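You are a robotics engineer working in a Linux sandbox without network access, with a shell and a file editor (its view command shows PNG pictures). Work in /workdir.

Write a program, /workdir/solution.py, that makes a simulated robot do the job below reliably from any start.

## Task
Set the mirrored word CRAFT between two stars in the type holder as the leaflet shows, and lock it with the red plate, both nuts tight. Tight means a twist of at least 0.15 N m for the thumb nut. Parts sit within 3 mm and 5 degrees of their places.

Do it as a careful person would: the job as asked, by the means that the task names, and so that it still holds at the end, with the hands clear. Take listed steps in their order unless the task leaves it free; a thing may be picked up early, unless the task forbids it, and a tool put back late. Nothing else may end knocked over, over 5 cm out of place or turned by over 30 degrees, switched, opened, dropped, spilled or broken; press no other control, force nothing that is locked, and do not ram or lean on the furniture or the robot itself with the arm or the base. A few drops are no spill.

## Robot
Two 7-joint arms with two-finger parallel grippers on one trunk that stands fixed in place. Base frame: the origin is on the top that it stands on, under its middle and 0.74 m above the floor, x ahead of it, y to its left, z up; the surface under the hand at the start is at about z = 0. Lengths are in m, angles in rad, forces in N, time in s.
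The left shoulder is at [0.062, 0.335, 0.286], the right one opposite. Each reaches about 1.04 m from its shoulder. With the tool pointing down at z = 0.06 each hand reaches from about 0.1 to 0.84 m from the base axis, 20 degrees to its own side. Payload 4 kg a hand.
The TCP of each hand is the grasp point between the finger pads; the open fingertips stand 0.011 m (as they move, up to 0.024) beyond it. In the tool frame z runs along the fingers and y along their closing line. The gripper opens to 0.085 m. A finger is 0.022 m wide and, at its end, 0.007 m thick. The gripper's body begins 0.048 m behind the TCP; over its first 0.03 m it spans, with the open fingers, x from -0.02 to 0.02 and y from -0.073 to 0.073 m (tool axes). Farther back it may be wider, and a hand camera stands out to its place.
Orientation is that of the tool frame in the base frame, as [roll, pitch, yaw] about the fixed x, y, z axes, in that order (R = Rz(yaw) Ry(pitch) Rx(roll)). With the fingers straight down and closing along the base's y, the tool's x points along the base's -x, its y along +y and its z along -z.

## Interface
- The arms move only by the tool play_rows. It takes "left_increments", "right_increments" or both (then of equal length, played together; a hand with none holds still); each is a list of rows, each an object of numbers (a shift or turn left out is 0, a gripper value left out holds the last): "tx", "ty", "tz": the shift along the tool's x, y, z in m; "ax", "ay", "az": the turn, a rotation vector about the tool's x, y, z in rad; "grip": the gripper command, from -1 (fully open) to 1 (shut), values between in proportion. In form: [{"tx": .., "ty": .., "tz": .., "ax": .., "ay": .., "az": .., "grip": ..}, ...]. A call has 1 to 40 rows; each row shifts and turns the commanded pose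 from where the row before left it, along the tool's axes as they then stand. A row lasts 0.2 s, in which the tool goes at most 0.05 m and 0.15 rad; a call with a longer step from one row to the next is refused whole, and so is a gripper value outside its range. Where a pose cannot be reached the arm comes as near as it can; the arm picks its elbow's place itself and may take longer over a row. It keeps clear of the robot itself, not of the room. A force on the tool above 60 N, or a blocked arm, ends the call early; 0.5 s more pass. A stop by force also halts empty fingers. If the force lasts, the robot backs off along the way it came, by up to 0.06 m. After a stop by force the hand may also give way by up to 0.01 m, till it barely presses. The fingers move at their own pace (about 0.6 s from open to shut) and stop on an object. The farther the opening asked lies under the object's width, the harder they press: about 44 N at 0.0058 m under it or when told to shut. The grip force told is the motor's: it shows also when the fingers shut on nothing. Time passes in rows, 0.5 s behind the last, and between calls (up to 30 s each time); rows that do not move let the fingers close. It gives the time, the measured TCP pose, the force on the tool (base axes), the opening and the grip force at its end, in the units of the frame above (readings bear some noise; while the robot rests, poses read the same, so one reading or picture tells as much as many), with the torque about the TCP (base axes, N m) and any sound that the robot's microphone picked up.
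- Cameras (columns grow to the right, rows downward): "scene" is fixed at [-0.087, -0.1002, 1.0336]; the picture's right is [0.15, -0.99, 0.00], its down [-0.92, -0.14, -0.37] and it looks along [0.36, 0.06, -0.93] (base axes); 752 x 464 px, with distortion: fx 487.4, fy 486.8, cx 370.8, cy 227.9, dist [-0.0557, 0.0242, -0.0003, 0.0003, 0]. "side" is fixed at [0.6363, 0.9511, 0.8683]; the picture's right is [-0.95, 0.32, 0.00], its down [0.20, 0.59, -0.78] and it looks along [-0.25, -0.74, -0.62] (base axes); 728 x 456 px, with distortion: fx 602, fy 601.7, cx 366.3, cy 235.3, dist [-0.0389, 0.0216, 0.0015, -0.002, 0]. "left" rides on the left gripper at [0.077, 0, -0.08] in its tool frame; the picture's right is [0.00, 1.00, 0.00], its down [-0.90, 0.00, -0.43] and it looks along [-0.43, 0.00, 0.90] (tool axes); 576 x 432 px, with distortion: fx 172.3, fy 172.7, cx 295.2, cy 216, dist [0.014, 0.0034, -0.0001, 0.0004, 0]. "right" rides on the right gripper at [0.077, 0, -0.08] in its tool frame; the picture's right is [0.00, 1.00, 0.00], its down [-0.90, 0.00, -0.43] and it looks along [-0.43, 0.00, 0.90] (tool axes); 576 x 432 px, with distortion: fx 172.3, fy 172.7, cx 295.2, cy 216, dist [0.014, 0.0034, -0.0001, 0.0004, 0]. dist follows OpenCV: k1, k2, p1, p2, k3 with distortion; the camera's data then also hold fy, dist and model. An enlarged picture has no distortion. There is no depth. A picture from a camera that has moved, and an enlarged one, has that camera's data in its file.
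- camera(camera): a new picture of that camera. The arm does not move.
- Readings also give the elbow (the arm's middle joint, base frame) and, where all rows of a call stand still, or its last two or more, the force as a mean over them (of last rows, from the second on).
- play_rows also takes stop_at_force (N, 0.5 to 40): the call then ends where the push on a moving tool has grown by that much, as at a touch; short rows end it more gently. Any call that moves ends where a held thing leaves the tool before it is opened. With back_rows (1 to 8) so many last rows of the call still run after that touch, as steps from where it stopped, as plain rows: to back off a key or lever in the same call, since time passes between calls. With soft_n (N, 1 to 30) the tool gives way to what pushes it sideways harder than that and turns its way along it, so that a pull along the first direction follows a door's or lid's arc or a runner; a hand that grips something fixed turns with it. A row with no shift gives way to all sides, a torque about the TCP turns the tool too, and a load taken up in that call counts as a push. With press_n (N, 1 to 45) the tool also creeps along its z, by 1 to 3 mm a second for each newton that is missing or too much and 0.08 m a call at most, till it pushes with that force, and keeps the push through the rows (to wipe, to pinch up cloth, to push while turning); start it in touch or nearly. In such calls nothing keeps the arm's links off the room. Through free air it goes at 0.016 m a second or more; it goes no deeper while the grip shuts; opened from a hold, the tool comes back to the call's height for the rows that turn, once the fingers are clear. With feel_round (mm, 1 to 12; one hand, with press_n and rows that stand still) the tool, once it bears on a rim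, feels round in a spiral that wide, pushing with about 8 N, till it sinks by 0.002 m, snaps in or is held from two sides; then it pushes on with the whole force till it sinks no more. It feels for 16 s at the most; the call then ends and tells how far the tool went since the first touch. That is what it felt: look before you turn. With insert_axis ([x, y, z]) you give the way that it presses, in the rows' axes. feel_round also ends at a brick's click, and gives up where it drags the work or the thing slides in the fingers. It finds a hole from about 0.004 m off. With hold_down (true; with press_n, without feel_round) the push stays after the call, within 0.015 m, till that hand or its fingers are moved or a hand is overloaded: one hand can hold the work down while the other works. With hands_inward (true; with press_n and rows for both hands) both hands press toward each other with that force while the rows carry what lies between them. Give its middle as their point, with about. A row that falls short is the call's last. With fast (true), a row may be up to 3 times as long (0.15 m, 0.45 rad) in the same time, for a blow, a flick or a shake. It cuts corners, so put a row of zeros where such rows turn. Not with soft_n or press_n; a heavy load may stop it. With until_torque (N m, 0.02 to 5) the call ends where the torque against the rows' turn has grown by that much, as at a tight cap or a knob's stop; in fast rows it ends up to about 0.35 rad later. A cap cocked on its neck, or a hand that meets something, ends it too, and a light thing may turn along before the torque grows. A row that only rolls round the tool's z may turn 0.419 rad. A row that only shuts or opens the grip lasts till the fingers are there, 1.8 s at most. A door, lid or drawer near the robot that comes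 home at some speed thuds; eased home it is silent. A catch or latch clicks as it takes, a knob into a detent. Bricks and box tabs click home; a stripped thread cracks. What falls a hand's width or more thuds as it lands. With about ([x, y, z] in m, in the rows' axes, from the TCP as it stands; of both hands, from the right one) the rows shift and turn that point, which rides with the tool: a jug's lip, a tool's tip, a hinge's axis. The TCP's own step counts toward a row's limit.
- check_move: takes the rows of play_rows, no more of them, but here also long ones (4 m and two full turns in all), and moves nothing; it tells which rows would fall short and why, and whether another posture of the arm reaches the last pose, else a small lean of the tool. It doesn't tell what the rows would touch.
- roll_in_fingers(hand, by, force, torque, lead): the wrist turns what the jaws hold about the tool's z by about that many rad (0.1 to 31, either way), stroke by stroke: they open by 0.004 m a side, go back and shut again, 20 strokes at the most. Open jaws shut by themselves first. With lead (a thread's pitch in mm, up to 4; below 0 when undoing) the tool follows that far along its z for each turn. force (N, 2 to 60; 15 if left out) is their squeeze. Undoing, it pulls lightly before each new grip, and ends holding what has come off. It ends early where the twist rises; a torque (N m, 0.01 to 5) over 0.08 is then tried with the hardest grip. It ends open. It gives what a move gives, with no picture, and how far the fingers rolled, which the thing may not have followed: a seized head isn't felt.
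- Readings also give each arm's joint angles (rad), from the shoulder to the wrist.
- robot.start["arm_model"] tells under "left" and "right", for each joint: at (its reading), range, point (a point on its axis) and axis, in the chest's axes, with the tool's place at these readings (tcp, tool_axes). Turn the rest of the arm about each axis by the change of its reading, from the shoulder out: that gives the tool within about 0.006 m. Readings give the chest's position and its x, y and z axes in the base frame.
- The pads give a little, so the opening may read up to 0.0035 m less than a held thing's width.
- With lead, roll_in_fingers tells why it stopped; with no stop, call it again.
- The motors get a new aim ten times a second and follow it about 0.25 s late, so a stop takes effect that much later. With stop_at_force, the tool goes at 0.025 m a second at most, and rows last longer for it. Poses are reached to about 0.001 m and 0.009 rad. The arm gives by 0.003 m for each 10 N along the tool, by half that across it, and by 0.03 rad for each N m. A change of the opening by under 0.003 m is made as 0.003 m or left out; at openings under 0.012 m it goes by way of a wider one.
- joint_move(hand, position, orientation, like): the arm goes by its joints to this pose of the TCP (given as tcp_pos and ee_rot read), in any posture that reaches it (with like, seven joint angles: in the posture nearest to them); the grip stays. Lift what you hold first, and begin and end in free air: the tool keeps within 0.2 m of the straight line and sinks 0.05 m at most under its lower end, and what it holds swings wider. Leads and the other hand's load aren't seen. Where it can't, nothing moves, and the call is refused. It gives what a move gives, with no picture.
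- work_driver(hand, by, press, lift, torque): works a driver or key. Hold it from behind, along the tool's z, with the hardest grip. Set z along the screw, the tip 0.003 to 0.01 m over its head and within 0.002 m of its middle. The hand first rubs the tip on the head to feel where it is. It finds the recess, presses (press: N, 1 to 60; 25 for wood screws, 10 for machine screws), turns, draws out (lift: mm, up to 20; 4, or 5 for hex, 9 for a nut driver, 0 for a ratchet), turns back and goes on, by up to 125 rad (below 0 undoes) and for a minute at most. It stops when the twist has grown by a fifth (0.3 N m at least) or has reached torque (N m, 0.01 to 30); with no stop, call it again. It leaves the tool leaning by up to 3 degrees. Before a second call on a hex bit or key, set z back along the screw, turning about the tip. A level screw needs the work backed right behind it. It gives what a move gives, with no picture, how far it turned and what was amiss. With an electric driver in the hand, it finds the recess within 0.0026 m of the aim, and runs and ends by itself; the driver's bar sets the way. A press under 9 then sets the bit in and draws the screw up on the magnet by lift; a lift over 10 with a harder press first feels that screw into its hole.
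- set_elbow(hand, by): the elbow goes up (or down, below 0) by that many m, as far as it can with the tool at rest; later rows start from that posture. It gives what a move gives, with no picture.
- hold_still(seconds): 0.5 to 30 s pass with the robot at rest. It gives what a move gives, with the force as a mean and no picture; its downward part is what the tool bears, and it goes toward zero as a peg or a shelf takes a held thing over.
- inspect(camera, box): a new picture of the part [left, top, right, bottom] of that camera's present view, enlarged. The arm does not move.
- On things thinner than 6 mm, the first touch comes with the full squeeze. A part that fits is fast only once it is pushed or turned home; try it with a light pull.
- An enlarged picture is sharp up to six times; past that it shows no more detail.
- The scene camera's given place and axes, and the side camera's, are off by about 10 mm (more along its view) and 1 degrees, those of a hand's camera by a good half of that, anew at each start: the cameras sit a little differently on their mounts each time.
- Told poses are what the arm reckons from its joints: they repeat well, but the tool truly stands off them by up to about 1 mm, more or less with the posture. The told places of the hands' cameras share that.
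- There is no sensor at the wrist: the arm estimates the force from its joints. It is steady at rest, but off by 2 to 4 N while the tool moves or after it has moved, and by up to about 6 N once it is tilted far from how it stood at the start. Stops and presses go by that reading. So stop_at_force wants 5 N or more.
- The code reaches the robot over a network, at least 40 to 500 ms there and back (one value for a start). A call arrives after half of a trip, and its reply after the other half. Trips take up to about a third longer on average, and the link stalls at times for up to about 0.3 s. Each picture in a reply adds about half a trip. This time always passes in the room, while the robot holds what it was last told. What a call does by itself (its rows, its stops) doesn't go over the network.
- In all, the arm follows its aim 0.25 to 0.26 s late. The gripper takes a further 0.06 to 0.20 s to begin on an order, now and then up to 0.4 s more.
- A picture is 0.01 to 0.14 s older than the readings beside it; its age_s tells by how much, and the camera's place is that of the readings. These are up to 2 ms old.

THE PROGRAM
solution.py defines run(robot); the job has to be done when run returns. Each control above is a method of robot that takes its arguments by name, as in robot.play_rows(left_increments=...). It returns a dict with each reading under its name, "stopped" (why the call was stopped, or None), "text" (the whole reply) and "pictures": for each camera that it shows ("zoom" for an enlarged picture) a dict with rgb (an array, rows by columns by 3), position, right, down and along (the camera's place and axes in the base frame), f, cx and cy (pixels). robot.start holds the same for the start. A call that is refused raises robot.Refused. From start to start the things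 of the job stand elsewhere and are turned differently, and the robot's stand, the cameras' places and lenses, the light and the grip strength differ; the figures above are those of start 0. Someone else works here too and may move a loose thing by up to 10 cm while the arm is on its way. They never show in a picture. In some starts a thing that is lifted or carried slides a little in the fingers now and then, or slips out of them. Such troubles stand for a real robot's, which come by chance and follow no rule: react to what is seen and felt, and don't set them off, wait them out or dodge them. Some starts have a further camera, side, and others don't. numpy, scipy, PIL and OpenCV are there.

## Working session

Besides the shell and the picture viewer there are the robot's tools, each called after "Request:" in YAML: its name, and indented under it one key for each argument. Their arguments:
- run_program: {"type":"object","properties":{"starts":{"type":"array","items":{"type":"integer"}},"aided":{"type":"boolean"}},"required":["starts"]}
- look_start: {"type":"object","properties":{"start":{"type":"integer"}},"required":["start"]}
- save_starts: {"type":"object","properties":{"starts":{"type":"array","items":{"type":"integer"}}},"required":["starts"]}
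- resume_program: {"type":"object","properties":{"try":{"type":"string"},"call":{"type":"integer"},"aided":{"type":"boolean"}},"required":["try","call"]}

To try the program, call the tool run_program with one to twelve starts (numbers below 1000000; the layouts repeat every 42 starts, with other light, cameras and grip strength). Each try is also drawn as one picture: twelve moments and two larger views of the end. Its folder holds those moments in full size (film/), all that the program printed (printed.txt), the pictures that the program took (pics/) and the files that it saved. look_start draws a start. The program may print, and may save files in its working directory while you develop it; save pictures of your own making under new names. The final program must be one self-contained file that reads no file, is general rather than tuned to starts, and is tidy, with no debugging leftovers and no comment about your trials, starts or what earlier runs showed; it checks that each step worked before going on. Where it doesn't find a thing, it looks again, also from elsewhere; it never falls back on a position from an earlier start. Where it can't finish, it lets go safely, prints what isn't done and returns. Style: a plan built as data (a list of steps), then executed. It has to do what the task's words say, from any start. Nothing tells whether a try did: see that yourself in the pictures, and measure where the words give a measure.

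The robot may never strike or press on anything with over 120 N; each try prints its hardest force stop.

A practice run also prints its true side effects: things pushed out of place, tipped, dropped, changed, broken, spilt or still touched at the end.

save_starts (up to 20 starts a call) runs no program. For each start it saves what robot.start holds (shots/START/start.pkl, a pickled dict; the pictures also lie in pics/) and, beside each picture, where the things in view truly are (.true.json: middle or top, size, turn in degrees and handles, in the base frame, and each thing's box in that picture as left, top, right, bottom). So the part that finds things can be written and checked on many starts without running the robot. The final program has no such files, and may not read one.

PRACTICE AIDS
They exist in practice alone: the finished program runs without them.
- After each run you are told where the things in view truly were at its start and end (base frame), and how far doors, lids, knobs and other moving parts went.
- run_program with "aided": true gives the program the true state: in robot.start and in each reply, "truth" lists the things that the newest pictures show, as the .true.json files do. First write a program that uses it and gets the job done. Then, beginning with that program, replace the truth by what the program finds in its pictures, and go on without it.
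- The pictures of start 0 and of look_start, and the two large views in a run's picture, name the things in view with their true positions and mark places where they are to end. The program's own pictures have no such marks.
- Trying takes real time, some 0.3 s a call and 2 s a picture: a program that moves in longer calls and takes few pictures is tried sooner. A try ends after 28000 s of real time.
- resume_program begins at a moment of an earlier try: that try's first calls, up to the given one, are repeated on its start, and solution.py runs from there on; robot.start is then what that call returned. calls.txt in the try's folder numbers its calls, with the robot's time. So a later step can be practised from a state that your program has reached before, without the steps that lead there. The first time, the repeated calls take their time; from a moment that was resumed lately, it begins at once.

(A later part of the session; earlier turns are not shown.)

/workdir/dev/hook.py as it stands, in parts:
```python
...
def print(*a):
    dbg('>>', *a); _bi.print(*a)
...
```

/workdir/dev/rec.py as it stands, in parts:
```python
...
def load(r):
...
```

```bash
cd /workdir/dev && cat p1_vision.py && cat hook.py && cat lg.py res.sh d.sh build.sh ed.py
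```

```text
# ---------------------------------------------------------------- seeing

class View:
    """A picture with the pose of its camera."""

    def __init__(self, picture, correction=np.eye(4)):
        told = shift(*picture["position"])
        axes = np.array([picture["right"], picture["down"], picture["along"]]).T
        told[:3, :3] = Rotation.from_matrix(axes).as_matrix()
        self.told, self.pose = told, told @ correction
        self.focus = np.array([picture["f"], picture.get("fy", picture["f"])])
        self.centre = np.array([picture["cx"], picture["cy"]])
        self.lens = picture.get("dist", np.zeros(5))
        self.rgb = np.asarray(picture["rgb"], np.float32)
        self.clear = np.ones(self.rgb.shape[:2], np.uint8)

    def without(self, solids):
        """The same view with what these solids hide left out of account."""
        view = copy(self)
        view.clear = self.clear.copy()
        for corners in (solid.corners() for solid in solids):
            if self.depth(corners).min() > 0.004:
                cv2.fillConvexPoly(view.clear, cv2.convexHull(self.pixels(corners).astype(np.int32)), 0)
        return view

    def within(self, inside):
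        """The same view, but only where it shows places on the table that pass the test."""
        view = copy(self)
        flat = (np.dstack(np.indices(self.clear.shape)[::-1]) - self.centre) / self.focus
        rays = np.dstack([flat, np.ones(self.clear.shape)]) @ self.pose[:3, :3].T
        view.clear = self.clear * inside(self.pose[:3, 3] + rays * self.pose[2, 3] / np.maximum(-rays[..., 2:], 0.001))
        return view

    def depth(self, points):
        return (points - self.pose[:3, 3]) @ self.pose[:3, 2]

    def pixels(self, points, pose=None):
        pose = self.pose if pose is None else pose
        local = (points - pose[:3, 3]) @ pose[:3, :3]
        flat = local[..., :2] / np.maximum(local[..., 2:], 0.001)
        square = np.minimum((flat * flat).sum(-1, keepdims=True), 5.0)
        return flat * (1 + square * (self.lens[0] + square * self.lens[1])) * self.focus + self.centre

    def read(self, image, pixels):
        """The image's values at a grid of pixels, and which of them are in plain view."""
        pixels = np.clip(pixels, -9, 9999).astype(np.float32)
        values = cv2.remap(image, pixels, None, cv2.INTER_LINEAR, borderMode=cv2.BORDER_REPLICATE)
        return values, cv2.remap(self.clear, pixels, None, cv2.INTER_NEAREST) > 0

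    def shows(self, points):
        """Which of the points are in plain view."""
        return self.read(self.rgb, self.pixels(np.atleast_2d(points))[None])[1][0]

    def paleness(self, points):
        """How far from brown the picture is at these points."""
        red, _, blue = self.read(self.rgb, self.pixels(points)[None])[0][0].T
        return np.mean(blue / (red + 1))

    def smoothed(self, model, size, point):
        """The picture's tones with no detail finer than the given size at that point."""
        pixels = size * self.focus[0] / np.linalg.norm(point - self.pose[:3, 3])
        return cv2.GaussianBlur(tones(self.rgb, model.mix), (0, 0), max(0.4 * pixels, 0.3))


def tones(rgb, mix):
    """Mixtures of the colours on a log scale, so that exposure and colour cast only add a constant."""
    return np.log(np.asarray(rgb, np.float32) + 15) @ np.float32(mix).T


def pattern(model, cell):
    """The model's look in tones, on a grid of the given cell size."""
    middle, _, length, width = model.window
    size = np.round(np.array([length, width]) * MM / cell).astype(int)
    canvas = np.full((size[1] * 4, size[0] * 4, 3), TABLE, np.uint8)
    for outlines, colour in model.paint:
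        lines = [(np.array(line) - (middle, 0)) * 4 * MM / cell + size * 2 - 0.5 for line in outlines]
        cv2.fillPoly(canvas, [np.round(line * 16).astype(np.int32) for line in lines], colour, cv2.LINE_AA, 4)
    look = cv2.resize(cv2.GaussianBlur(tones(canvas, model.mix), (0, 0), 1.5), tuple(size), interpolation=cv2.INTER_AREA)
    return look - look.mean((0, 1))


def likeness(view, image, model, look, pose, reach, cell):
    """How like the model the picture is (at most 1) when it is shifted from the pose by up to reach.

    Gives a grid of scores and the grid of the places that they are for.
    """
    middle = pose @ shift(model.window[0] * MM, 0, model.window[1] * MM)
    plane = middle @ turn(x=model.slope)
    counts = look.shape[1::-1] + 2 * np.ceil(np.ones(2) * reach / cell).astype(int)
    along, across = ((np.arange(n) - (n - 1) / 2) * cell for n in counts)
    grid = plane[:3, 3] + along[None, :, None] * plane[:3, 0] + across[:, None, None] * plane[:3, 1]
    patch, seen = view.read(image, view.pixels(grid))
    seen = seen.astype(np.float32)
    patch = (patch - patch.mean((0, 1))) * seen[..., None]
    rows, columns = look.shape[:2]

    def window_sums(values):
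        table = cv2.integral(values, sdepth=cv2.CV_64F)
        return table[rows:, columns:] - table[rows:, :-columns] - table[:-rows, columns:] + table[:-rows, :-columns]

    def weighed_by(weights):
        return cv2.matchTemplate(seen, np.ascontiguousarray(weights), cv2.TM_CCORR)

    count = np.maximum(window_sums(seen), 1)
    patch_sum, look_sum = window_sums(patch), np.dstack([weighed_by(look[..., k]) for k in range(3)])
    common = cv2.matchTemplate(patch, look, cv2.TM_CCORR) - (patch_sum * look_sum).sum(-1) / count
    patch_spread = window_sums((patch * patch).sum(-1)) - (patch_sum * patch_sum).sum(-1) / count
    look_spread = weighed_by((look * look).sum(-1)) - (look_sum * look_sum).sum(-1) / count
    scores = 2 * common / (patch_spread + np.maximum(look_spread, 0.7 * (look * look).sum()))
    scores *= np.minimum(count / (0.8 * rows * columns), 1)
    places = (grid[:len(scores), :scores.shape[1]] + grid[rows - 1:, columns - 1:]) / 2
    if model.slope:
        rays = places - view.pose[:3, 3]
        places = places + rays * (middle[2, 3] - places[..., 2:]) / np.minimum(rays[..., 2:], -0.001)
    return scores, places - middle[:3, 3] + pose[:3, 3]


def best_match(view, model, poses, reach, cell):
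    """The score and the pose that suit the picture best when the model is shifted from any of the poses."""
    image, look = view.smoothed(model, cell, poses[len(poses) // 2][:3, 3]), pattern(model, cell)
    best = (-1.0, poses[0])
    for pose in poses:
        scores, places = likeness(view, image, model, look, pose, reach, cell)
        top = np.unravel_index(scores.argmax(), scores.shape)
        if scores[top] > best[0]:
            best = (scores[top], shift(*places[top] - pose[:3, 3]) @ pose)
    return best


def turned(pose, span, step):
    """The pose turned about its z in steps, over the given span in all."""
    count = max(1, round(span / step))
    return [pose @ turn(z=(k - count // 2) * step) for k in range(count)]


def search(view, model, guess, reach, cell, span=None):
    """Match in a coarse and a fine pass; span limits the turns that are tried round that of the guess."""
    step = min(np.radians(10), 6 * cell / (model.window[2] * MM))
    _, pose = best_match(view, model, turned(guess, span or model.repeat, step), reach, cell)
    return best_match(view, model, turned(pose, 1.75 * step if model.repeat else 0, step / 4), 3 * cell, cell / 2)


def spots(view, model, middle, reach, least):
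    """The poses of all the places that look like a small round model, the best first."""
    cell = 0.003
    image = view.smoothed(model, cell, middle[:3, 3])
    scores, places = likeness(view, image, model, pattern(model, cell), middle, reach, cell)
    peaks = (scores >= cv2.dilate(scores, np.ones((13, 13), np.uint8))) & (scores > least)
    return [shift(*place) for place in places[peaks][np.argsort(-scores[peaks])]]


@dataclass
class Marks:
    """Where pieces of a model's edges were seen in a view."""
    view: View
    sought: np.ndarray      # the pieces that should have shown
    found: np.ndarray       # those that did
    pixels: np.ndarray
    normals: np.ndarray     # in the picture, scaled from pixels to m, and shorter where the edge is in doubt

    def misses(self, pose, camera=None):
        return ((self.view.pixels(carry(pose, self.found[:, :3]), camera) - self.pixels) * self.normals).sum(1)


def find_edges(view, edges, pose, span):
    """Seek each visible piece of edge within span of where the pose puts it."""
    middles, halves, outward = np.hsplit(moved(edges, pose)[:, :9], 3)
    facing = ((view.pose[:3, 3] - middles) * outward).sum(1)
    starts, ends = view.pixels(middles - halves), view.pixels(middles + halves)
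    centres, lines = (starts + ends) / 2, ends - starts
    normals = lines[:, ::-1] * (-1, 1) / np.maximum(np.linalg.norm(lines, axis=1, keepdims=True), 1e-6)
    normals *= np.sign(((view.pixels(middles + outward * MM) - centres) * normals).sum(1, keepdims=True))
    scale = view.focus[0] / np.maximum(view.depth(middles), 0.01)
    offsets = np.linspace(-1, 1, 41)
    extent = np.maximum(span * scale, 3.0)
    outlines = centres + normals * (edges[:, 13] * scale)[:, None]
    grid = (outlines[:, None, None] + lines[:, None, None] * np.linspace(-0.5, 0.5, 15)[None, None, :, None]
            + (normals * extent[:, None])[:, None, None] * offsets[None, :, None, None])
    colours, seen = view.read(cv2.GaussianBlur(view.rgb, (0, 0), 0.9), grid.reshape(len(edges), -1, 2))
    sought = seen.all(1) & (facing * edges[:, 12] >= 0)
    profiles = colours.reshape(len(edges), len(offsets), -1, 3).mean(2)
    fall = -np.gradient(profiles, axis=1) / (extent[:, None, None] * (offsets[1] - offsets[0]))
    any_contrast = np.hypot(fall.mean(2), 2 * (fall[..., 0] - fall[..., 2]))
    strength = np.where(edges[:, 9:12].any(1)[:, None], (fall * edges[:, None, 9:12]).sum(2), any_contrast)
    peaks = (strength[:, 1:-1] >= strength[:, :-2]) & (strength[:, 1:-1] > strength[:, 2:])
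    merit = np.where(peaks, strength[:, 1:-1] * (1 - 0.5 * offsets[1:-1] ** 2), 0)
    rows, top = np.arange(len(edges)), merit.argmax(1) + 1
    before, peak, after = (strength[rows, top + k] for k in (-1, 0, 1))
    offset = offsets[top] + (offsets[1] - offsets[0]) * (after - before) / np.maximum(4 * peak - 2 * before - 2 * after, 1e-6)
    good = sought & (merit.max(1) > max(0.8, 0.12 * np.median(merit.max(1))))
    pixels = centres + normals * (offset * extent)[:, None]
    scale *= np.hypot(1, edges[:, 14] * facing / np.linalg.norm(view.pose[:3, 3] - middles, axis=1) / 0.0001)
    return Marks(view, edges[sought], edges[good], pixels[good], (normals / scale[:, None])[good])


def least_misses(misses, spread, tolerance, change):
    """Robust least squares: improve the change, of about the given spread, that is to make the misses vanish."""
    slopes = np.array([(misses(change + probe * 0.01) - misses(change - probe * 0.01)) * 50
                       for probe in np.diag(spread)]).T
    scaled = change / np.maximum(spread, 1e-9)
    for _ in range(8):
        errors = misses(scaled * spread)
        weighted = slopes.T / (tolerance ** 2 + errors ** 2)
        scaled -= np.linalg.solve(weighted @ slopes + np.eye(len(spread)), weighted @ errors + scaled)
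    return scaled * spread


def agreement(marks, misses):
    """The share of the edges that lie within a pixel, or 0.3 mm, of where they should: the lesser of x and y."""
    close = [m.found[np.abs(miss) < np.maximum(np.linalg.norm(m.normals, axis=1), 0.0003)]
             for m, miss in zip(marks, misses)]
    agreeing, sought = ((np.vstack(pieces)[:, 6:8] ** 2).sum(0) for pieces in (close, [m.sought for m in marks]))
    return min(agreeing / np.maximum(sought, 5))


def fit(views, edges, pose, spread, span=0.002):
    """Refine a pose by its edges.  Gives the pose, the share of the edges that agree, and the marks."""
    prior, change = pose, np.zeros(6)
    for span in (span, span / 2, 0.0006):
        marks = [find_edges(view, edges, pose, span) for view in views]
        change = least_misses(lambda step: np.concatenate([m.misses(prior @ nudge(step)) for m in marks]),
                              np.array(spread), span / 4, change)
        pose = prior @ nudge(change)
    return pose, agreement(marks, [m.misses(pose) for m in marks]), marks


# ---- development hooks (not part of the final program)
import pickle as _pk, time as _tm, traceback as _tb, builtins as _bi
np.set_printoptions(precision=2, suppress=True, linewidth=200)
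_LOG, _TXT = [], []
_ST = dict(t=0.0, pic=0, call=0)
def dbg(*a):
    _TXT.append('[%3d %3d %5.1f] ' % (_ST['call'], _ST['pic'], _ST['t']) + ' '.join(str(x) for x in a))
def print(*a):
    dbg('>>', *a); _bi.print(*a)
def _p(p): return '(%.1f %.1f %.1f|%.1f)' % (*(p[:3, 3] * 1000), np.degrees(heading(p)))
def _s(a, b): return '[%.2f %.2f %.2f|%.1f %.1f %.1f]' % tuple(step_between(a, b) * 1000)
class _Rec:
    def __init__(s, r): s.r = r; s.start = r.start; s.Refused = r.Refused
    def __getattr__(s, n):
        def f(**k):
            try: rep = getattr(s.r, n)(**k)
            except s.r.Refused as e:
                _LOG.append((n, k, e.args)); dbg('REFUSED', n, e); raise
            _ST['call'] += 1; _ST['t'] = rep.get('time', _ST['t']); _ST['pic'] += bool(rep.get('pictures'))
            c = dict(rep); c['pictures'] = {a: {x: y for x, y in b.items() if x != 'rgb'} for a, b in (rep.get('pictures') or {}).items()}
            _LOG.append((n, k, c))
            if n == 'check_move':
                if 'every row' not in rep['text']: dbg('check', rep['text'][:300].replace('\n', ' '))
            elif rep.get('stopped'): dbg('STOP', rep['stopped'])
            for line in rep['text'].splitlines():
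                if 'sound' in line or 'heard' in line: dbg('SOUND', line)
            if n == 'roll_in_fingers': dbg('ROLL', {a: b for a, b in k.items()}, rep['text'][:420].replace('\n', ' | '))
            return rep
        return f
def _wrap(o, n, after):
    f = getattr(o, n) if not isinstance(o, dict) else o[n]
    def g(*a, **k):
        t = _tm.time(); r = f(*a, **k); m = after(r, *a, **k)
        if m: dbg(n, m, '(%.1fs)' % (_tm.time() - t) if _tm.time() - t > 3 else '')
        return r
    o.__setitem__(n, g) if isinstance(o, dict) else setattr(o, n, g)
_G = globals()
import zlib as _zl
_FITS = []
_vi = View.__init__
def _vi2(s, *a): _vi(s, *a); s.idx = _ST['pic']
View.__init__ = _vi2
_fit0 = fit
def fit(views, edges, pose, spread, span=0.002):
    r = _fit0(views, edges, pose, spread, span)
    _FITS.append((_ST['call'], [(v.idx, v.pose, _zl.compress(v.clear.astype(np.uint8).tobytes())) for v in views], edges.astype(np.float32), pose, spread, span, r[0], r[1]))
    return r
_wrap(_G, 'search', lambda r, v, m, guess, *a, **k: None if _ST.get('quiet') else '%s %.2f %s' % (m.name, r[0], _p(r[1])))
_wrap(_G, 'fit', lambda r, v, e, p, *a, **k: None if _ST.get('quiet') else 'sup %.2f n %s %s d%s' % (r[1], [(len(m.found), len(m.sought)) for m in r[2]], _p(r[0]), _s(p, r[0])))
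_wrap(_G, 'spots', lambda r, v, m, *a: '%s %d' % (m.name, len(r)))
_wrap(_G, 'choose', lambda r, *a: '%s %s %s final %s q %s goal %s' % (r[0].model.name, _p(r[0].pose), r[1].side, r[2].final, r[1].posture(r[0].pose @ r[2].pose), _p(r[3])))
_wrap(_G, 'lower_onto', lambda r, c, a, s, m: 'left %.2f load in holder %s F %s' % (r * 1000, _s(c.one(HOLDER).pose @ s, a.load.pose), a.reading('wrist_force')))
_wrap(Cell, 'find_leaflet', lambda r, *a: '%.2f %s' % (r[0], _p(r[1])))
_rec0 = Cell.recognise
def _rec1(*a):
    _ST['quiet'] = True
    n = len(_FITS)
    try: return _rec0(*a)
    finally:
        _ST['quiet'] = False; dbg('  supports', sorted((round(float(f[-1]), 2) for f in _FITS[n:]), reverse=True))
Cell.recognise = _rec1
_wrap(Cell, 'recognise', lambda r, *a: '%s %s' % (r.model.name, _p(r.pose)))
_wrap(Cell, 'calibrate', lambda r, c, a: '%s %s' % (a.side, _s(np.eye(4), a.correction)))
_wrap(Cell, 'measure_holder', lambda r, c, a: '%s %s seats %s' % (r, r and _p(c.one(HOLDER).pose), ' '.join(t.model.name + _p(t.seat) for t in c.seated())))
_wrap(Cell, 'measure_load', lambda r, c, a: 'hold %s w %.1f' % (_s(DOWN, a.hold), a.opening * 1000))
_wrap(Arm, 'travel', lambda r, a, g: '%s %s err %s j %s' % (a.side, _p(g @ DOWN), _s(g, a.pose), np.array(a.reading('joint angles'))))
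_wrap(Arm, 'straight', lambda r, a, g, *x, **k: '%s %s err %s F %s' % (r, _p(g @ DOWN), _s(g, a.pose), a.reading('wrist_force')))
_wrap(Arm, 'grip', lambda r, a, w: '%.1f -> %.1f' % (w * 1000, a.opening * 1000))
_wrap(Cell, 'scan', lambda r, c, a: 'KNOWN ' + ' '.join(t.model.name + _p(t.pose) for t in c.things))
_MODELS = {m.name: m for m in (*BLOCKS.values(), SPOT, HOLDER, PLATE, REST, NUT, LEAFLET)}
def _save(cell, k):
    things = [{**t.__dict__, 'model': t.model.name} for t in cell.things]
    arms = [{a: b for a, b in arm.__dict__.items() if a not in ('cell', 'column', 'load')} for arm in cell.arms]
    rest = {a: b for a, b in cell.__dict__.items() if a not in ('robot', 'arms', 'things', 'active', 'readings')}
    _pk.dump((things, arms, rest, cell.active and cell.active.side, cell.robot.start, {a: b for a, b in cell.readings.items() if a != 'pictures'}), open('state%d.pkl' % k, 'wb'))
    dbg('STEP', k, 'at call', _ST['call'])
def _load(cell, file):
    things, arms, rest, active, start, readings = _pk.load(open(file, 'rb'))
    cell.things = [Thing(**{**t, 'model': _MODELS[t['model']]}) for t in things]
    for arm, d in zip(cell.arms, arms): arm.__dict__.update(d)
    cell.__dict__.update(rest); cell.readings.update(readings)
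    cell.active = next((a for a in cell.arms if a.side == active), None)
def _step(k, f):
    def g(cell, *a):
        if _ST.get('resume'): _load(cell, _ST.pop('resume'))
        if k not in _ST: _ST[k] = 1; _save(cell, k)
        return f(cell, *a)
    return g
PLAN = [(s[0], _step(k, s[1]), *s[2:]) for k, s in enumerate(PLAN)]
_run = run
def run(robot):
    t = _tm.time(); rec = _Rec(robot)
    if _ST.get('resume'): rec.start = _pk.load(open(_ST['resume'], 'rb'))[4]
    try: _run(rec)
    except Exception: print(_tb.format_exc())
    finally:
        _bi.print('real time %.0f, sim %.0f, calls %d, pictures %d' % (_tm.time() - t, _ST['t'], _ST['call'], _ST['pic']))
        open('dbg.txt', 'w').write('\n'.join(_TXT) + '\n'); _pk.dump((rec.start, _LOG), open('log.pkl', 'wb')); _pk.dump(_FITS, open('fits.pkl', 'wb'))
# lg.py run from to side : readings of the moves
import sys; sys.path.insert(0,'/workdir/dev')
from rec import *
st,log=pickle.load(open(rundir(sys.argv[1])+'/log.pkl','rb')); s=sys.argv[4]
k=0
for n,kw,r in log:
    if not isinstance(r,dict): continue
    k+=1
    if int(sys.argv[2])<=k<=int(sys.argv[3]) and s+'_tcp_pos' in r and (len(sys.argv)<6 or sys.argv[5] in str(kw)+n):
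        print(k,n[:4],len(kw.get(s+'_increments',[])),r['time'],np.array(r[s+'_tcp_pos'])*1000,r[s+'_ee_rot'][2],'F',r[s+'_wrist_force'],'T',r[s+'_wrist_torque'][2],'w',r[s+'_grip_width'],r[s+'_finger_force'],'el',np.round(r[s+'_elbow'],2),(r['stopped'] or '')[:50],r.get('fingers rolled',''))
#!/bin/bash
# res.sh run step [end]: build a program that goes on from that step of that run; prints the call number
d=$(ls -d /workdir/runs/0*$1* | grep -E "runs/0*$1(_|$)" | head -1)
cat > /workdir/dev/xr.py <<X
_ST['resume'] = '$d/state$2.pkl'
PLAN = PLAN[$2:${3}]
X
/workdir/dev/build.sh hook.py xr.py
c=$(grep "STEP $2 " $d/dbg.txt | awk '{print $NF}'); own=$(tail -1 $d/dbg.txt | tr -d '[' | awk '{print $1}'); all=$(wc -l < $d/calls.txt)
echo "$(basename $d) call $((c + all - own))"
#!/bin/bash
# d.sh run[_startS] from to [regex]
f=$(ls -d /workdir/runs/0*$1* | grep -E "runs/0*$1(_|$)" | head -1)/dbg.txt
awk -F'[][]' -v a=${2:-0} -v b=${3:-99999} '{split($2,x," "); if (x[1]>=a && x[1]<=b) print}' $f | grep -E "${4:-.}" | cut -c1-${W:-180}
#!/bin/bash
# build.sh [extra files]: solution.py = parts + extras
cd /workdir/dev; cat p0_models.py p1_vision.py p2_arm.py p3_cell.py p4_job.py "$@" > ../solution.py; python3 -m py_compile ../solution.py; rm -rf ../__pycache__; wc -l ../solution.py
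def sub(f,a,b,n=1):
    f='/workdir/dev/'+{'0':'p0_models.py','1':'p1_vision.py','2':'p2_arm.py','3':'p3_cell.py','4':'p4_job.py','h':'hook.py'}[str(f)]
    s=open(f).read(); assert s.count(a)>=1,(f,a); open(f,'w').write(s.replace(a,b) if n==0 else s.replace(a,b,n))
def between(f,a,b,new):
    f='/workdir/dev/'+{'0':'p0_models.py','1':'p1_vision.py','2':'p2_arm.py','3':'p3_cell.py','4':'p4_job.py','h':'hook.py'}[str(f)]
    s=open(f).read(); i=s.index(a); j=s.index(b,i+1) if b else len(s); open(f,'w').write(s[:i]+new+s[j:])
```

```bash
cd /workdir/dev && python3 - <<'E'
import pickle
L=pickle.load(open('../runs/024_start3/log.pkl','rb'))
print(type(L), len(L), type(L[0]))
print([k for k in (L[0] if isinstance(L[0],dict) else range(len(L[0])))])
E
grep -n "roll_in" ../runs/024_start3/calls.txt | head -8
```

```text
<class 'tuple'> 2 <class 'dict'>
['stopped', 'text', 'time', 'left_tcp_pos', 'left_ee_rot', 'left_wrist_force', 'left_wrist_torque', 'left_grip_width', 'left_finger_force', 'left_joint angles', 'left_elbow', 'right_tcp_pos', 'right_ee_rot', 'right_wrist_force', 'right_wrist_torque', 'right_grip_width', 'right_finger_force', 'right_joint angles', 'right_elbow', 'chest position', 'chest axes', 'pictures', 'arm_model']
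437:437 693.9 s roll_in_fingers
439:439 705.7 s roll_in_fingers
441:441 718.6 s roll_in_fingers
443:443 732.3 s roll_in_fingers
445:445 752.5 s roll_in_fingers
447:447 771.4 s roll_in_fingers
449:449 783.7 s roll_in_fingers
451:451 796.0 s roll_in_fingers
```

```bash
cd /workdir/dev && python3 - <<'E'
import pickle
st,L=pickle.load(open('../runs/024_start3/log.pkl','rb'))
k=0;n=0
for nm,kw,r in L:
    if not isinstance(r,dict): continue
    k+=1
    if nm=='roll_in_fingers':
        n+=1
        if n in (1,4): print(r['text']); print([x for x in r if not x.startswith(('left','right'))])
        if n<14: print(k, r['time'], r['stopped'], r.get('fingers rolled'), r['right_wrist_torque'], r['right_tcp_pos'], r['right_ee_rot'][2])
E
for d in ../runs/024_start*; do python3 - $d <<'E'
import pickle,sys
st,L=pickle.load(open(sys.argv[1]+'/log.pkl','rb'))
print(sys.argv[1],[( (r['stopped'] or '-')[:70], r.get('fingers rolled')) for nm,kw,r in L if nm=='roll_in_fingers' and isinstance(r,dict)][:6])
E
done
```

```text
time: 693.9
left_tcp_pos: [0.2844, 0.6122, 0.1998]
left_ee_rot: [-3.14, 0.002, 0.897]
left_wrist_force: [1.9, -1.9, 0.0]
left_mean force: [1.87, -1.83, -0.02]
left_wrist_torque: [0.24, 0.16, -0.15]
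left_grip_width: 0.0583
left_finger_force: 0.1
left_joint angles: [-0.712, 0.253, 0.232, 1.948, -0.068, 0.951, 0.079]
left_elbow: [0.1371, 0.404, 0.6931]
right_tcp_pos: [0.27, 0.202, 0.0524]
right_ee_rot: [-3.14, 0.004, 0.201]
right_wrist_force: [0.1, 0.4, -0.8]
right_mean force: [0.15, 0.42, -0.81]
right_wrist_torque: [-0.09, 0.02, 0.02]
right_grip_width: 0.0372
right_finger_force: 0.0
right_joint angles: [1.166, 0.88, -0.045, 1.351, 0.04, 0.913, -1.019]
right_elbow: [0.192, -0.034, 0.554]
chest position: [-0.0, -0.0, 0.2858]
chest axes: [[1.0, 0.0, 0.0], [0.0, 1.0, 0.0], [0.0, 0.0, 1.0]]
fingers rolled: 2.409
strokes: 2
['stopped', 'text', 'time', 'chest position', 'chest axes', 'fingers rolled', 'strokes', 'pictures']
437 693.9 None 2.409 [-0.09, 0.02, 0.02] [0.27, 0.202, 0.0524] 0.201
439 705.7 None 2.409 [-0.1, -0.19, -0.06] [0.2702, 0.2023, 0.0529] 0.206
441 718.6 None 2.409 [-0.34, -0.06, -0.11] [0.2702, 0.2023, 0.0533] 0.203
time: 732.3
left_tcp_pos: [0.2844, 0.6122, 0.1998]
left_ee_rot: [-3.14, 0.002, 0.897]
left_wrist_force: [1.8, -1.8, -0.1]
left_mean force: [1.87, -1.79, -0.12]
left_wrist_torque: [0.23, 0.17, -0.16]
left_grip_width: 0.0583
left_finger_force: 0.1
left_joint angles: [-0.712, 0.253, 0.232, 1.948, -0.068, 0.951, 0.079]
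left_elbow: [0.1371, 0.404, 0.6931]
right_tcp_pos: [0.271, 0.2013, 0.053]
right_ee_rot: [-3.141, 0.0, 0.199]
right_wrist_force: [-0.8, 0.8, -2.9]
right_mean force: [-0.68, 0.67, -2.76]
right_wrist_torque: [-0.05, -0.12, 0.07]
right_grip_width: 0.0381
right_finger_force: 0.0
right_joint angles: [1.094, 0.888, -0.183, 1.349, 0.178, 0.92, -1.121]
right_elbow: [0.2149, -0.0427, 0.5519]
chest position: [-0.0, -0.0, 0.2858]
chest axes: [[1.0, 0.0, 0.0], [0.0, 1.0, 0.0], [0.0, 0.0, 1.0]]
fingers rolled: 2.409
strokes: 2
['stopped', 'text', 'time', 'chest position', 'chest axes', 'fingers rolled', 'strokes', 'pictures']
443 732.3 None 2.409 [-0.05, -0.12, 0.07] [0.271, 0.2013, 0.053] 0.199
445 752.5 None 2.409 [0.05, 0.01, -0.02] [0.27, 0.2027, 0.0529] 0.216
447 771.4 None 2.409 [-0.08, -0.21, 0.01] [0.2696, 0.202, 0.0522] 0.223
449 783.7 None 2.409 [-0.21, -0.22, 0.15] [0.2699, 0.2022, 0.0539] 0.206
451 796.0 None 2.409 [0.04, 0.01, -0.09] [0.27, 0.2023, 0.0529] 0.199
453 816.2 None 2.409 [-0.03, -0.06, 0.09] [0.2703, 0.2023, 0.0527] 0.216
471 856.4 None 2.409 [-0.34, -0.12, 0.01] [0.2695, 0.2027, 0.0521] 0.214
473 868.6 None 2.409 [-0.12, -0.06, 0.0] [0.2702, 0.2025, 0.0535] 0.199
475 880.8 None 2.409 [-0.2, -0.13, -0.06] [0.2703, 0.2027, 0.0535] 0.194
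477 893.0 None 2.409 [-0.01, -0.17, -0.15] [0.2709, 0.2024, 0.053] 0.202
../runs/024_start10 [('-', 2.409), ('the twist at the wrist rose to the torque asked for', 0.192), ('-', 2.409), ('the twist at the wrist rose to the torque asked for', 1.152)]
../runs/024_start11 [('the twist at the wrist rose to the torque asked for', 2.199), ('the twist at the wrist rose to the torque asked for', 2.199)]
../runs/024_start3 [('-', 2.409), ('-', 2.409), ('-', 2.409), ('-', 2.409), ('-', 2.409), ('-', 2.409)]
../runs/024_start4 [('-', 2.409), ('the twist at the wrist rose to the torque asked for', 0.192), ('-', 2.409), ('the twist at the wrist rose to the torque asked for', 0.192)]
../runs/024_start6 [('-', 2.409), ('-', 2.409), ('-', 2.409), ('the twist at the wrist rose to the torque asked for', 1.763), ('-', 2.409), ('the twist at the wrist rose to the torque asked for', 0.367)]
../runs/024_start7 [('-', 2.409), ('-', 2.409), ('the twist at the wrist rose to the torque asked for', 0.035), ('-', 2.409), ('the twist at the wrist rose to the torque asked for', 0.192)]
../runs/024_start8 [('-', 2.409), ('-', 2.409), ('the twist at the wrist rose to the torque asked for', 0.367), ('-', 2.409), ('the twist at the wrist rose to the torque asked for', 0.541)]
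../runs/024_start9 []
```

```bash
cd /workdir/runs && ls 024_start3 024_start3/film; cat 024_start3/printed.txt | tail -20; cd ../dev; python3 lg.py 24_start3 375 460 right | cut -c1-200
```

```text
024_start3:
calls.txt
dbg.txt
film
film.png
fits.pkl
log.pkl
pics
printed.txt
solution.py
state0.pkl
state1.pkl
state10.pkl
state11.pkl
state14.pkl
state2.pkl
state3.pkl
state4.pkl
state5.pkl
state6.pkl
state7.pkl
state8.pkl
state9.pkl

024_start3/film:
00_0s.png
01_53s.png
02_87s.png
03_142s.png
04_195s.png
05_316s.png
06_438s.png
07_644s.png
08_771s.png
09_954s.png
10_1124s.png
11_1388s.png
Done: find the parts
Done: set block 1, *
Done: set block 2, T
Done: set block 3, F
Done: set block 4, A
Done: set block 5, R
Done: set block 6, C
Setback in 'set block 7, *': the right arm falls short
Setback in 'set block 7, *': the right arm falls short
Done: set block 7, *
Done: lay the plate on
Done: put a nut on the stud at the free end
Setback in 'tighten the nut at the free end': the nut does not get tight
Setback in 'tighten the nut at the free end': the nut does not get tight
Setback in 'tighten the nut at the free end': the nut does not get tight
Setback in 'tighten the nut at the free end': the nut does not get tight
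Setback in 'tighten the nut at the free end': the nut does not get tight
Done: take the hands away
Not done: tighten the nut at the free end; put a nut on the stud at the handle; tighten the nut at the handle
real time 1346, sim 1388, calls 591, pictures 127
378 play 3 521.9 [270.  202.3 108.9] 2.622 F [-0.4, -0.5, -0.6] T -0.04 w 0.0332 0.0 el [ 0.12 -0.03  0.57]  
379 play 2 523.0 [270.3 202.1  83.9] 2.62 F [-0.1, 0.5, 0.3] T -0.05 w 0.0332 0.1 el [ 0.13 -0.02  0.56]  
380 play 7 525.1 [270.2 202.1  59.3] 2.62 F [-0.9, 0.4, 2.5] T 0.12 w 0.0332 0.0 el [ 0.13 -0.01  0.55]  
381 play 1 530.9 [270.  201.9  59.8] 2.62 F [-1.3, 0.3, 1.5] T 0.06 w 0.0239 3.2 el [ 0.13 -0.01  0.55]  
382 play 9 534.1 [270.2 201.8  59.1] 0.0 F [-1.7, 0.8, -0.4] T 0.08 w 0.0239 2.5 el [0.02 0.05 0.47]  
383 play 1 535.3 [270.3 201.9  59.1] 0.004 F [-1.9, 0.6, -0.5] T 0.08 w 0.0329 0.1 el [0.02 0.05 0.47]  
384 play 9 538.2 [271.  202.5  58.3] 2.621 F [-1.3, 0.0, -0.5] T 0.05 w 0.0329 0.1 el [ 0.3  -0.07  0.52]  
385 play 1 544.0 [270.5 202.2  58.1] 2.62 F [-2.3, -1.7, 0.1] T -0.08 w 0.0245 3.1 el [ 0.3  -0.07  0.52]  
386 play 9 546.7 [269. 202.  59.] -0.011 F [-0.1, -3.2, -0.2] T -0.05 w 0.0239 3.3 el [0.01 0.05 0.47]  
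387 play 1 547.9 [269.5 203.2  57.8] -0.002 F [-0.7, 0.9, 0.4] T -0.04 w 0.0332 0.1 el [0.01 0.05 0.47]  
388 play 9 550.7 [270.5 202.9  58. ] 2.627 F [-1.1, -0.6, 0.0] T -0.07 w 0.0332 0.0 el [ 0.3  -0.07  0.52]  
389 play 1 556.4 [269.9 202.2  58.1] 2.623 F [-1.7, -1.9, 1.5] T -0.08 w 0.0239 3.5 el [ 0.3  -0.07  0.52]  
390 play 9 559.3 [269.4 202.1  58.5] 0.0 F [-1.5, -0.4, -0.2] T 0.02 w 0.0236 3.6 el [0.01 0.05 0.47]  
391 play 1 560.5 [270.2 201.8  57.3] 0.002 F [-0.1, 0.6, -1.0] T 0.0 w 0.0329 0.0 el [0.01 0.05 0.47]  
392 play 9 563.3 [270.6 202.1  57.6] 2.625 F [-0.3, 0.3, -1.5] T 0.0 w 0.0329 0.0 el [ 0.3  -0.07  0.52]  
393 play 1 569.0 [270.2 201.9  57.5] 2.62 F [-1.1, -1.7, -0.8] T -0.05 w 0.0245 3.6 el [ 0.3  -0.07  0.52]  
394 play 9 571.8 [269.3 202.1  57.8] -0.009 F [0.9, -2.8, 0.6] T -0.01 w 0.0236 2.4 el [0.01 0.05 0.47]  
395 play 1 574.0 [269.1 202.2  57.9] -0.012 F [0.3, 0.9, -0.7] T -0.09 w 0.0329 0.0 el [0.01 0.05 0.47]  
396 play 9 576.8 [271.5 202.7  56.8] 2.625 F [0.1, 1.1, -1.6] T -0.01 w 0.0329 0.1 el [ 0.3  -0.07  0.52]  
397 play 1 577.9 [270.6 201.9  57. ] 2.627 F [-0.5, -1.5, -0.7] T -0.06 w 0.0245 5.0 el [ 0.3  -0.07  0.52]  
398 play 9 580.7 [269.5 202.   57.3] 0.0 F [-0.3, -4.6, -0.3] T -0.02 w 0.0236 3.8 el [0.01 0.05 0.47]  
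399 play 1 581.8 [269.9 202.5  56.8] 0.005 F [-0.9, -0.5, -0.6] T -0.06 w 0.0325 0.0 el [0.01 0.05 0.47]  
400 play 9 584.6 [271.2 202.4  56.5] 2.627 F [1.1, 0.4, -0.5] T -0.02 w 0.0325 0.1 el [ 0.3  -0.07  0.51]  
401 play 1 585.8 [270.8 201.8  57.2] 2.621 F [-0.3, -0.7, -0.5] T -0.07 w 0.0245 3.2 el [ 0.3  -0.07  0.51]  
402 play 9 588.6 [269.6 202.1  56.7] -0.01 F [-0.1, -3.6, -0.2] T -0.01 w 0.0239 2.9 el [0.02 0.05 0.47]  
403 play 1 589.7 [270.4 202.7  55.8] -0.002 F [-0.9, -0.1, -1.3] T -0.07 w 0.0329 0.0 el [0.02 0.05 0.47]  
404 play 9 592.5 [271.1 202.4  56.7] 2.624 F [-1.0, 0.0, -0.5] T 0.06 w 0.0329 0.1 el [ 0.3  -0.07  0.52]  
405 play 1 593.6 [270.4 202.   56.3] 2.623 F [-2.5, -1.8, -0.1] T -0.04 w 0.0245 4.3 el [ 0.3  -0.07  0.51]  
406 play 9 596.4 [269.4 202.2  56.8] -0.005 F [0.5, -3.5, -0.7] T -0.06 w 0.0236 3.8 el [0.02 0.05 0.47]  
407 play 1 597.6 [269.6 203.1  55.6] 0.004 F [-1.1, -0.1, -1.1] T -0.07 w 0.0325 0.0 el [0.02 0.05 0.47]  
408 play 9 600.4 [270.  202.1  56.4] 2.625 F [-1.8, 0.7, -1.0] T -0.04 w 0.0325 0.1 el [ 0.3  -0.07  0.51]  
409 play 1 606.1 [270.1 202.1  56.3] 2.621 F [-0.5, 1.1, -0.6] T -0.05 w 0.0245 3.5 el [ 0.3  -0.07  0.51]  
410 play 9 608.9 [269.7 202.2  56.2] -0.011 F [-0.6, -3.0, -1.0] T -0.12 w 0.0239 3.1 el [0.01 0.05 0.47]  
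411 play 1 610.5 [269.5 202.4  56.3] -0.011 F [-1.0, 0.6, -1.1] T -0.03 w 0.0329 0.0 el [0.01 0.05 0.47]  
412 play 9 613.2 [271.2 202.1  55.9] 2.63 F [-1.0, 0.5, -0.9] T 0.05 w 0.0329 0.1 el [ 0.3  -0.07  0.51]  
413 play 1 619.0 [270.2 202.1  54.9] 2.627 F [-2.1, -1.8, -0.8] T 0.03 w 0.0245 4.3 el [ 0.3  -0.07  0.51]  
414 play 9 621.8 [269.4 202.2  55.3] -0.007 F [-0.1, -3.1, -0.9] T -0.02 w 0.0236 3.5 el [0.02 0.05 0.47]  
415 play 1 623.4 [269.2 202.4  55.3] -0.006 F [-0.1, 0.9, -1.7] T 0.09 w 0.0329 0.2 el [0.02 0.05 0.47]  
416 play 9 626.1 [270.8 202.6  54.8] 2.63 F [-1.1, 0.2, -1.0] T 0.02 w 0.0329 0.1 el [ 0.3  -0.07  0.51]  
417 play 1 631.9 [270.6 201.7  54.6] 2.625 F [-1.9, 0.8, -1.3] T -0.07 w 0.0245 3.3 el [ 0.3  -0.07  0.51]  
418 play 9 634.7 [269.6 202.2  55.1] -0.003 F [-0.7, -3.0, -0.1] T 0.0 w 0.0239 3.1 el [0.02 0.05 0.47]  
419 play 1 635.8 [270.6 202.3  53.9] 0.004 F [-1.1, 0.2, -1.8] T 0.05 w 0.0332 0.0 el [0.02 0.05 0.47]  
420 play 9 638.7 [270.9 202.2  55.3] 2.62 F [-0.5, 0.5, -0.4] T -0.02 w 0.0332 0.1 el [ 0.3  -0.07  0.51]  
421 play 1 644.5 [270.5 202.1  55.1] 2.616 F [-0.8, 0.0, -0.5] T -0.03 w 0.0239 3.4 el [ 0.3  -0.07  0.51]  
422 play 9 647.4 [269.3 202.2  54.6] -0.007 F [-1.5, -2.9, -0.5] T -0.08 w 0.0236 3.7 el [0.02 0.05 0.47]  
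423 play 1 648.7 [269.9 202.9  54.2] 0.002 F [-0.5, 1.1, -1.2] T -0.11 w 0.0329 0.2 el [0.02 0.05 0.47]  
424 play 9 651.6 [270.4 202.8  54.3] 2.625 F [-0.3, 0.4, -1.8] T -0.07 w 0.0329 0.0 el [ 0.3  -0.07  0.51]  
425 play 1 657.4 [270.  202.4  54.2] 2.624 F [-1.2, -1.7, -1.2] T -0.07 w 0.0245 2.9 el [ 0.3  -0.07  0.51]  
426 play 9 660.1 [269.6 202.2  54.5] 0.0 F [-0.1, 0.4, -0.3] T -0.06 w 0.0239 2.4 el [0.02 0.05 0.47]  
427 play 1 661.3 [270.4 202.   54.2] 0.002 F [0.5, 1.4, -1.5] T 0.03 w 0.0332 0.1 el [0.02 0.05 0.47]  
428 play 9 664.2 [270.1 202.1  53.8] 2.616 F [-0.7, 0.7, -0.1] T -0.05 w 0.0332 0.1 el [ 0.3  -0.07  0.51]  
429 play 1 670.0 [270.2 202.1  53.9] 2.618 F [-0.7, 0.4, 0.4] T -0.08 w 0.0239 3.7 el [ 0.3  -0.07  0.51]  
430 play 9 672.7 [269.7 202.2  54. ] -0.002 F [-1.2, -1.0, 0.1] T -0.02 w 0.0236 3.3 el [0.02 0.05 0.47]  
431 play 1 673.9 [270.4 201.7  52.8] 0.002 F [-1.3, 0.7, -0.6] T 0.05 w 0.0329 0.1 el [0.02 0.05 0.47]  
432 play 9 676.8 [270.6 202.2  53.7] 2.621 F [-1.7, 0.3, -1.2] T -0.08 w 0.0329 0.0 el [ 0.3  -0.07  0.51]  
433 play 1 678.0 [270.4 202.   53.8] 2.618 F [-1.7, -0.4, -0.9] T -0.17 w 0.0245 3.0 el [ 0.3  -0.07  0.51]  
434 play 9 680.7 [269.3 202.4  53.7] -0.003 F [-1.1, -3.2, 0.2] T -0.08 w 0.0239 3.1 el [0.02 0.05 0.47]  
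435 play 1 681.9 [269.8 202.8  53.5] 0.002 F [-1.5, 0.5, -1.2] T -0.04 w 0.0329 0.1 el [0.02 0.05 0.47]  
436 play 9 684.8 [270.6 202.7  52.8] 2.62 F [-1.3, 0.0, -1.0] T -0.1 w 0.0329 0.2 el [ 0.31 -0.07  0.51]  
437 roll 0 693.9 [270.  202.   52.4] 0.201 F [0.1, 0.4, -0.8] T 0.02 w 0.0372 0.0 el [ 0.19 -0.03  0.55]  2.409
438 play 8 696.7 [270.7 202.4  54. ] 2.621 F [-0.7, 1.0, -0.2] T -0.07 w 0.0372 0.0 el [ 0.37 -0.09  0.44]  
439 roll 0 705.7 [270.2 202.3  52.9] 0.206 F [-0.8, 0.1, 0.0] T -0.06 w 0.0372 0.1 el [ 0.22 -0.05  0.55]  2.409
440 play 8 708.8 [270.5 202.1  53.2] 2.62 F [-0.7, 0.3, -0.6] T 0.03 w 0.0372 0.1 el [ 0.36 -0.09  0.45]  
441 roll 0 718.6 [270.2 202.3  53.3] 0.203 F [-0.3, 1.3, -0.5] T -0.11 w 0.0381 0.2 el [ 0.21 -0.04  0.55]  2.409
442 play 8 722.3 [269.1 202.6  53.4] 2.616 F [-0.1, 0.7, -0.9] T 0.04 w 0.0381 0.0 el [ 0.35 -0.08  0.46]  
443 roll 0 732.3 [271.  201.3  53. ] 0.199 F [-0.8, 0.8, -2.9] T 0.07 w 0.0381 0.0 el [ 0.21 -0.04  0.55]  2.409
444 play 8 735.3 [270.3 202.   53.5] 2.623 F [-1.1, 0.2, -0.7] T -0.08 w 0.0381 0.0 el [ 0.36 -0.08  0.46]  
445 roll 0 752.5 [270.  202.7  52.9] 0.216 F [-0.6, -0.6, -0.9] T -0.02 w 0.0381 0.1 el [ 0.21 -0.04  0.55]  2.409
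446 play 8 755.4 [270.4 202.6  54. ] 2.625 F [-0.3, 0.6, -0.1] T 0.02 w 0.0381 0.1 el [ 0.35 -0.08  0.47]  
447 roll 0 771.4 [269.6 202.   52.2] 0.223 F [-1.4, 0.6, -0.5] T 0.01 w 0.0381 0.1 el [ 0.22 -0.04  0.55]  2.409
448 play 8 774.3 [270.  201.5  53.8] 2.624 F [-1.0, 0.6, -1.3] T -0.21 w 0.0381 0.0 el [ 0.36 -0.09  0.46]  
449 roll 0 783.7 [269.9 202.2  53.9] 0.206 F [-0.8, 1.1, -0.4] T 0.15 w 0.0381 0.1 el [ 0.22 -0.04  0.55]  2.409
450 play 8 786.8 [270.3 202.   53.8] 2.616 F [-0.3, 0.5, -1.8] T 0.02 w 0.0381 0.1 el [ 0.36 -0.09  0.45]  
451 roll 0 796.0 [270.  202.3  52.9] 0.199 F [0.7, 0.4, -0.2] T -0.09 w 0.0381 0.0 el [ 0.22 -0.04  0.55]  2.409
452 play 8 799.0 [270.7 202.2  54.3] 2.623 F [-0.4, 1.0, -1.6] T 0.03 w 0.0381 0.0 el [ 0.36 -0.08  0.46]  
453 roll 0 816.2 [270.3 202.3  52.7] 0.216 F [-1.2, 0.3, -1.4] T 0.09 w 0.0381 0.2 el [ 0.21 -0.04  0.55]  2.409
454 play 8 819.1 [269.8 202.3  54.4] 2.627 F [-0.6, 0.1, -2.5] T 0.03 w 0.0381 0.1 el [ 0.35 -0.08  0.47]  
455 play 0 820.2 [269.8 202.2  54. ] 2.622 F [-0.4, 0.3, -2.3] T 0.04 w 0.0381 0.0 el [ 0.35 -0.08  0.47]  
456 play 1 821.4 [269.8 202.2  54. ] 2.622 F [-0.3, 0.5, -2.2] T 0.03 w 0.0499 0.1 el [ 0.35 -0.08  0.47]  
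457 play 3 822.9 [269.9 202.3  85.4] 2.622 F [-1.3, -0.1, -0.5] T -0.12 w 0.0499 0.1 el [ 0.34 -0.09  0.48]  
459 play 3 825.3 [270.2 203.2 219.3] 2.622 F [0.1, 0.8, -1.0] T 0.08 w 0.0499 0.0 el [ 0.32 -0.11  0.54]  
```

```bash
cd /workdir/dev; for s in 4 6 7 8 10 11; do echo == $s; python3 - $s <<'E'
import pickle,sys
st,L=pickle.load(open('../runs/024_start%s/log.pkl'%sys.argv[1],'rb'))
t=0
for nm,kw,r in L:
    if not isinstance(r,dict): continue
    if nm=='roll_in_fingers':
        s=kw['hand']; print(round(r['time']-t,1), r.get('strokes'), r.get('fingers rolled'), r[s+'_wrist_torque'], (r['stopped'] or '')[:30])
    t=r.get('time',t)
ff=[max(r.get('left_finger_force',0),r.get('right_finger_force',0)) for nm,kw,r in L if isinstance(r,dict)]
print('max grip',max(ff))
E
done;  python3 - 3 <<'E'
import pickle,sys
st,L=pickle.load(open('../runs/024_start%s/log.pkl'%sys.argv[1],'rb'))
t=0
for nm,kw,r in L:
    if not isinstance(r,dict): continue
    if nm=='roll_in_fingers':
        s=kw['hand']; print(round(r['time']-t,1), r.get('strokes'), r.get('fingers rolled'), r[s+'_wrist_torque'], (r['stopped'] or '')[:30])
    t=r.get('time',t)
ff=[max(r.get('left_finger_force',0),r.get('right_finger_force',0)) for nm,kw,r in L if isinstance(r,dict)]
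print('max grip',max(ff))
E
```

```text
== 4
8.7 2 2.409 [-0.01, 0.17, 0.01] 
12.3 2 0.192 [0.32, 0.07, -0.03] the twist at the wrist rose to
8.7 2 2.409 [0.13, -0.03, 0.01] 
12.1 2 0.192 [0.19, 0.0, 0.01] the twist at the wrist rose to
max grip 42.7
== 6
8.6 2 2.409 [-0.04, -0.02, -0.05] 
26.8 5 2.409 [-0.14, -0.29, -0.05] 
27.0 5 2.409 [0.06, -0.07, -0.05] 
33.6 5 1.763 [-0.06, -0.11, -0.04] the twist at the wrist rose to
8.7 2 2.409 [-0.26, -0.23, -0.24] 
12.4 2 0.367 [0.14, -0.22, -0.08] the twist at the wrist rose to
max grip 31.6
== 7
8.4 2 2.409 [0.41, 0.12, 0.02] 
9.8 2 2.409 [0.18, -0.14, -0.1] 
11.6 2 0.035 [0.3, -0.02, -0.14] the twist at the wrist rose to
8.5 2 2.409 [-0.38, 0.36, -0.12] 
12.3 2 0.192 [-0.25, 0.03, -0.13] the twist at the wrist rose to
max grip 34.5
== 8
8.6 2 2.409 [-0.12, 0.29, 0.06] 
18.2 3 2.409 [-0.08, 0.32, -0.06] 
12.7 2 0.367 [-0.01, 0.25, -0.22] the twist at the wrist rose to
8.6 2 2.409 [-0.07, 0.22, -0.03] 
13.5 2 0.541 [0.09, -0.01, -0.11] the twist at the wrist rose to
max grip 34.5
== 10
9.3 2 2.409 [0.09, -0.14, 0.03] 
11.5 2 0.192 [0.0, -0.06, -0.01] the twist at the wrist rose to
8.4 2 2.409 [0.13, -0.01, -0.01] 
22.7 4 1.152 [-0.22, 0.25, -0.03] the twist at the wrist rose to
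max grip 25.7
== 11
25.9 4 2.199 [0.15, -0.22, -0.21] the twist at the wrist rose to
33.8 5 2.199 [-0.01, -0.36, -0.28] the twist at the wrist rose to
max grip 37.4
9.1 2 2.409 [-0.09, 0.02, 0.02] 
9.0 2 2.409 [-0.1, -0.19, -0.06] 
9.8 2 2.409 [-0.34, -0.06, -0.11] 
10.0 2 2.409 [-0.05, -0.12, 0.07] 
17.2 3 2.409 [0.05, 0.01, -0.02] 
16.0 3 2.409 [-0.08, -0.21, 0.01] 
9.4 2 2.409 [-0.21, -0.22, 0.15] 
9.2 2 2.409 [0.04, 0.01, -0.09] 
17.2 3 2.409 [-0.03, -0.06, 0.09] 
17.2 3 2.409 [-0.34, -0.12, 0.01] 
9.2 2 2.409 [-0.12, -0.06, 0.0] 
9.2 2 2.409 [-0.2, -0.13, -0.06] 
9.2 2 2.409 [-0.01, -0.17, -0.15] 
9.2 2 2.409 [0.08, 0.02, -0.09] 
9.0 2 2.409 [-0.03, -0.05, 0.07] 
18.1 3 2.409 [0.0, 0.13, -0.22] 
9.4 2 2.409 [0.05, -0.01, -0.03] 
9.2 2 2.409 [0.13, 0.14, -0.15] 
9.0 2 2.409 [-0.24, 0.06, -0.13] 
9.3 2 2.409 [-0.13, -0.02, -0.13] 
17.5 3 2.409 [-0.01, -0.14, 0.09] 
9.3 2 2.409 [-0.08, 0.13, -0.06] 
9.2 2 2.409 [0.08, -0.05, -0.05] 
16.6 3 2.409 [-0.05, -0.02, -0.09] 
9.2 2 2.409 [0.01, -0.18, -0.01] 
9.3 2 2.409 [-0.13, -0.08, -0.15] 
10.0 2 2.409 [0.03, -0.09, -0.05] 
18.0 3 2.409 [-0.25, 0.01, -0.04] 
9.2 2 2.409 [0.13, -0.03, -0.07] 
17.4 3 2.409 [-0.04, -0.09, -0.03] 
9.3 2 2.409 [-0.24, -0.31, -0.11] 
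9.4 2 2.409 [-0.11, -0.08, -0.04] 
9.2 2 2.409 [-0.11, -0.2, -0.11] 
9.2 2 2.409 [-0.09, 0.11, -0.05] 
9.3 2 2.409 [0.1, -0.02, -0.12] 
9.3 2 2.409 [-0.11, -0.06, 0.09] 
9.2 2 2.409 [-0.08, 0.01, -0.11] 
9.3 2 2.409 [-0.24, -0.1, 0.02] 
9.2 2 2.409 [-0.01, -0.06, -0.1] 
9.3 2 2.409 [-0.07, -0.13, -0.02] 
9.3 2 2.409 [-0.03, -0.28, -0.13] 
9.2 2 2.409 [-0.32, 0.02, -0.06] 
9.3 2 2.409 [-0.19, -0.22, -0.08] 
9.3 2 2.409 [-0.21, -0.27, -0.26] 
9.2 2 2.409 [-0.02, -0.09, -0.01] 
max grip 21.3
```

```bash
cd /workdir/dev && cat > xe.py <<'E'
def run(robot):
    side='right'
    def rd(r): return r[side+'_wrist_torque'][2]
    def play(rows, **k): return robot.play_rows(**{side+'_increments':rows}, **k)
    for name,under,rows,opts in (('light',0.0222,[{'az':0.1}]*4,{}),('mid',0.0205,[{'az':0.1}]*4,{}),('shut',0,[{'az':0.1}]*4,{}),('shut',0,[{'az':0.3}]*3,{}),('shut slow',0,[{'az':0.03}]*8,{}),('shut ut',0,[{'az':0.05}]*10,dict(until_torque=0.2))):
        r=play([{'grip':float(np.clip(1-2*under/0.085,-1,1))}]); y0=r[side+'_ee_rot'][2]; t0=rd(r)
        r=play(rows,**opts); t1=rd(r); y1=r[side+'_ee_rot'][2]
        print(name,'force',r[side+'_finger_force'],'w',r[side+'_grip_width'],'turn',round(y1-y0,3),r['stopped'],'T0',t0,'T1',t1, 'F', r[side+'_wrist_force'])
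        a=[rd(robot.hold_still(seconds=0.5)) for _ in range(3)]
        r=play([{'grip':1-2*0.033/0.085}]); b=[rd(r)]+[rd(robot.hold_still(seconds=0.5)) for _ in range(2)]
        print('   held',a,'open',b, 'F', r[side+'_wrist_force'])
        n=int(abs(y1-y0)/0.3)+1
        play([{'az':(y1-y0)/n}]*n)
    for tq in (0.18,0.22,0.26,0.3):
        r=robot.roll_in_fingers(hand=side,by=1.0,torque=tq,lead=1.0); print(tq,r['stopped'],r['fingers rolled'],r['strokes'],r['time'],r[side+'_ee_rot'][2])
        d=r[side+'_ee_rot'][2]-2.62; n=int(abs(d)/0.3)+1
        play([{'az':d/n}]*n)
E
cat p0_models.py xe.py > ../solution.py; sed -n 440,447p ../runs/024_start3/calls.txt
```

```text
440 708.8 s play_rows
441 718.6 s roll_in_fingers
442 722.3 s play_rows
443 732.3 s roll_in_fingers
444 735.3 s play_rows
445 752.5 s roll_in_fingers
446 755.4 s play_rows
447 771.4 s roll_in_fingers
```

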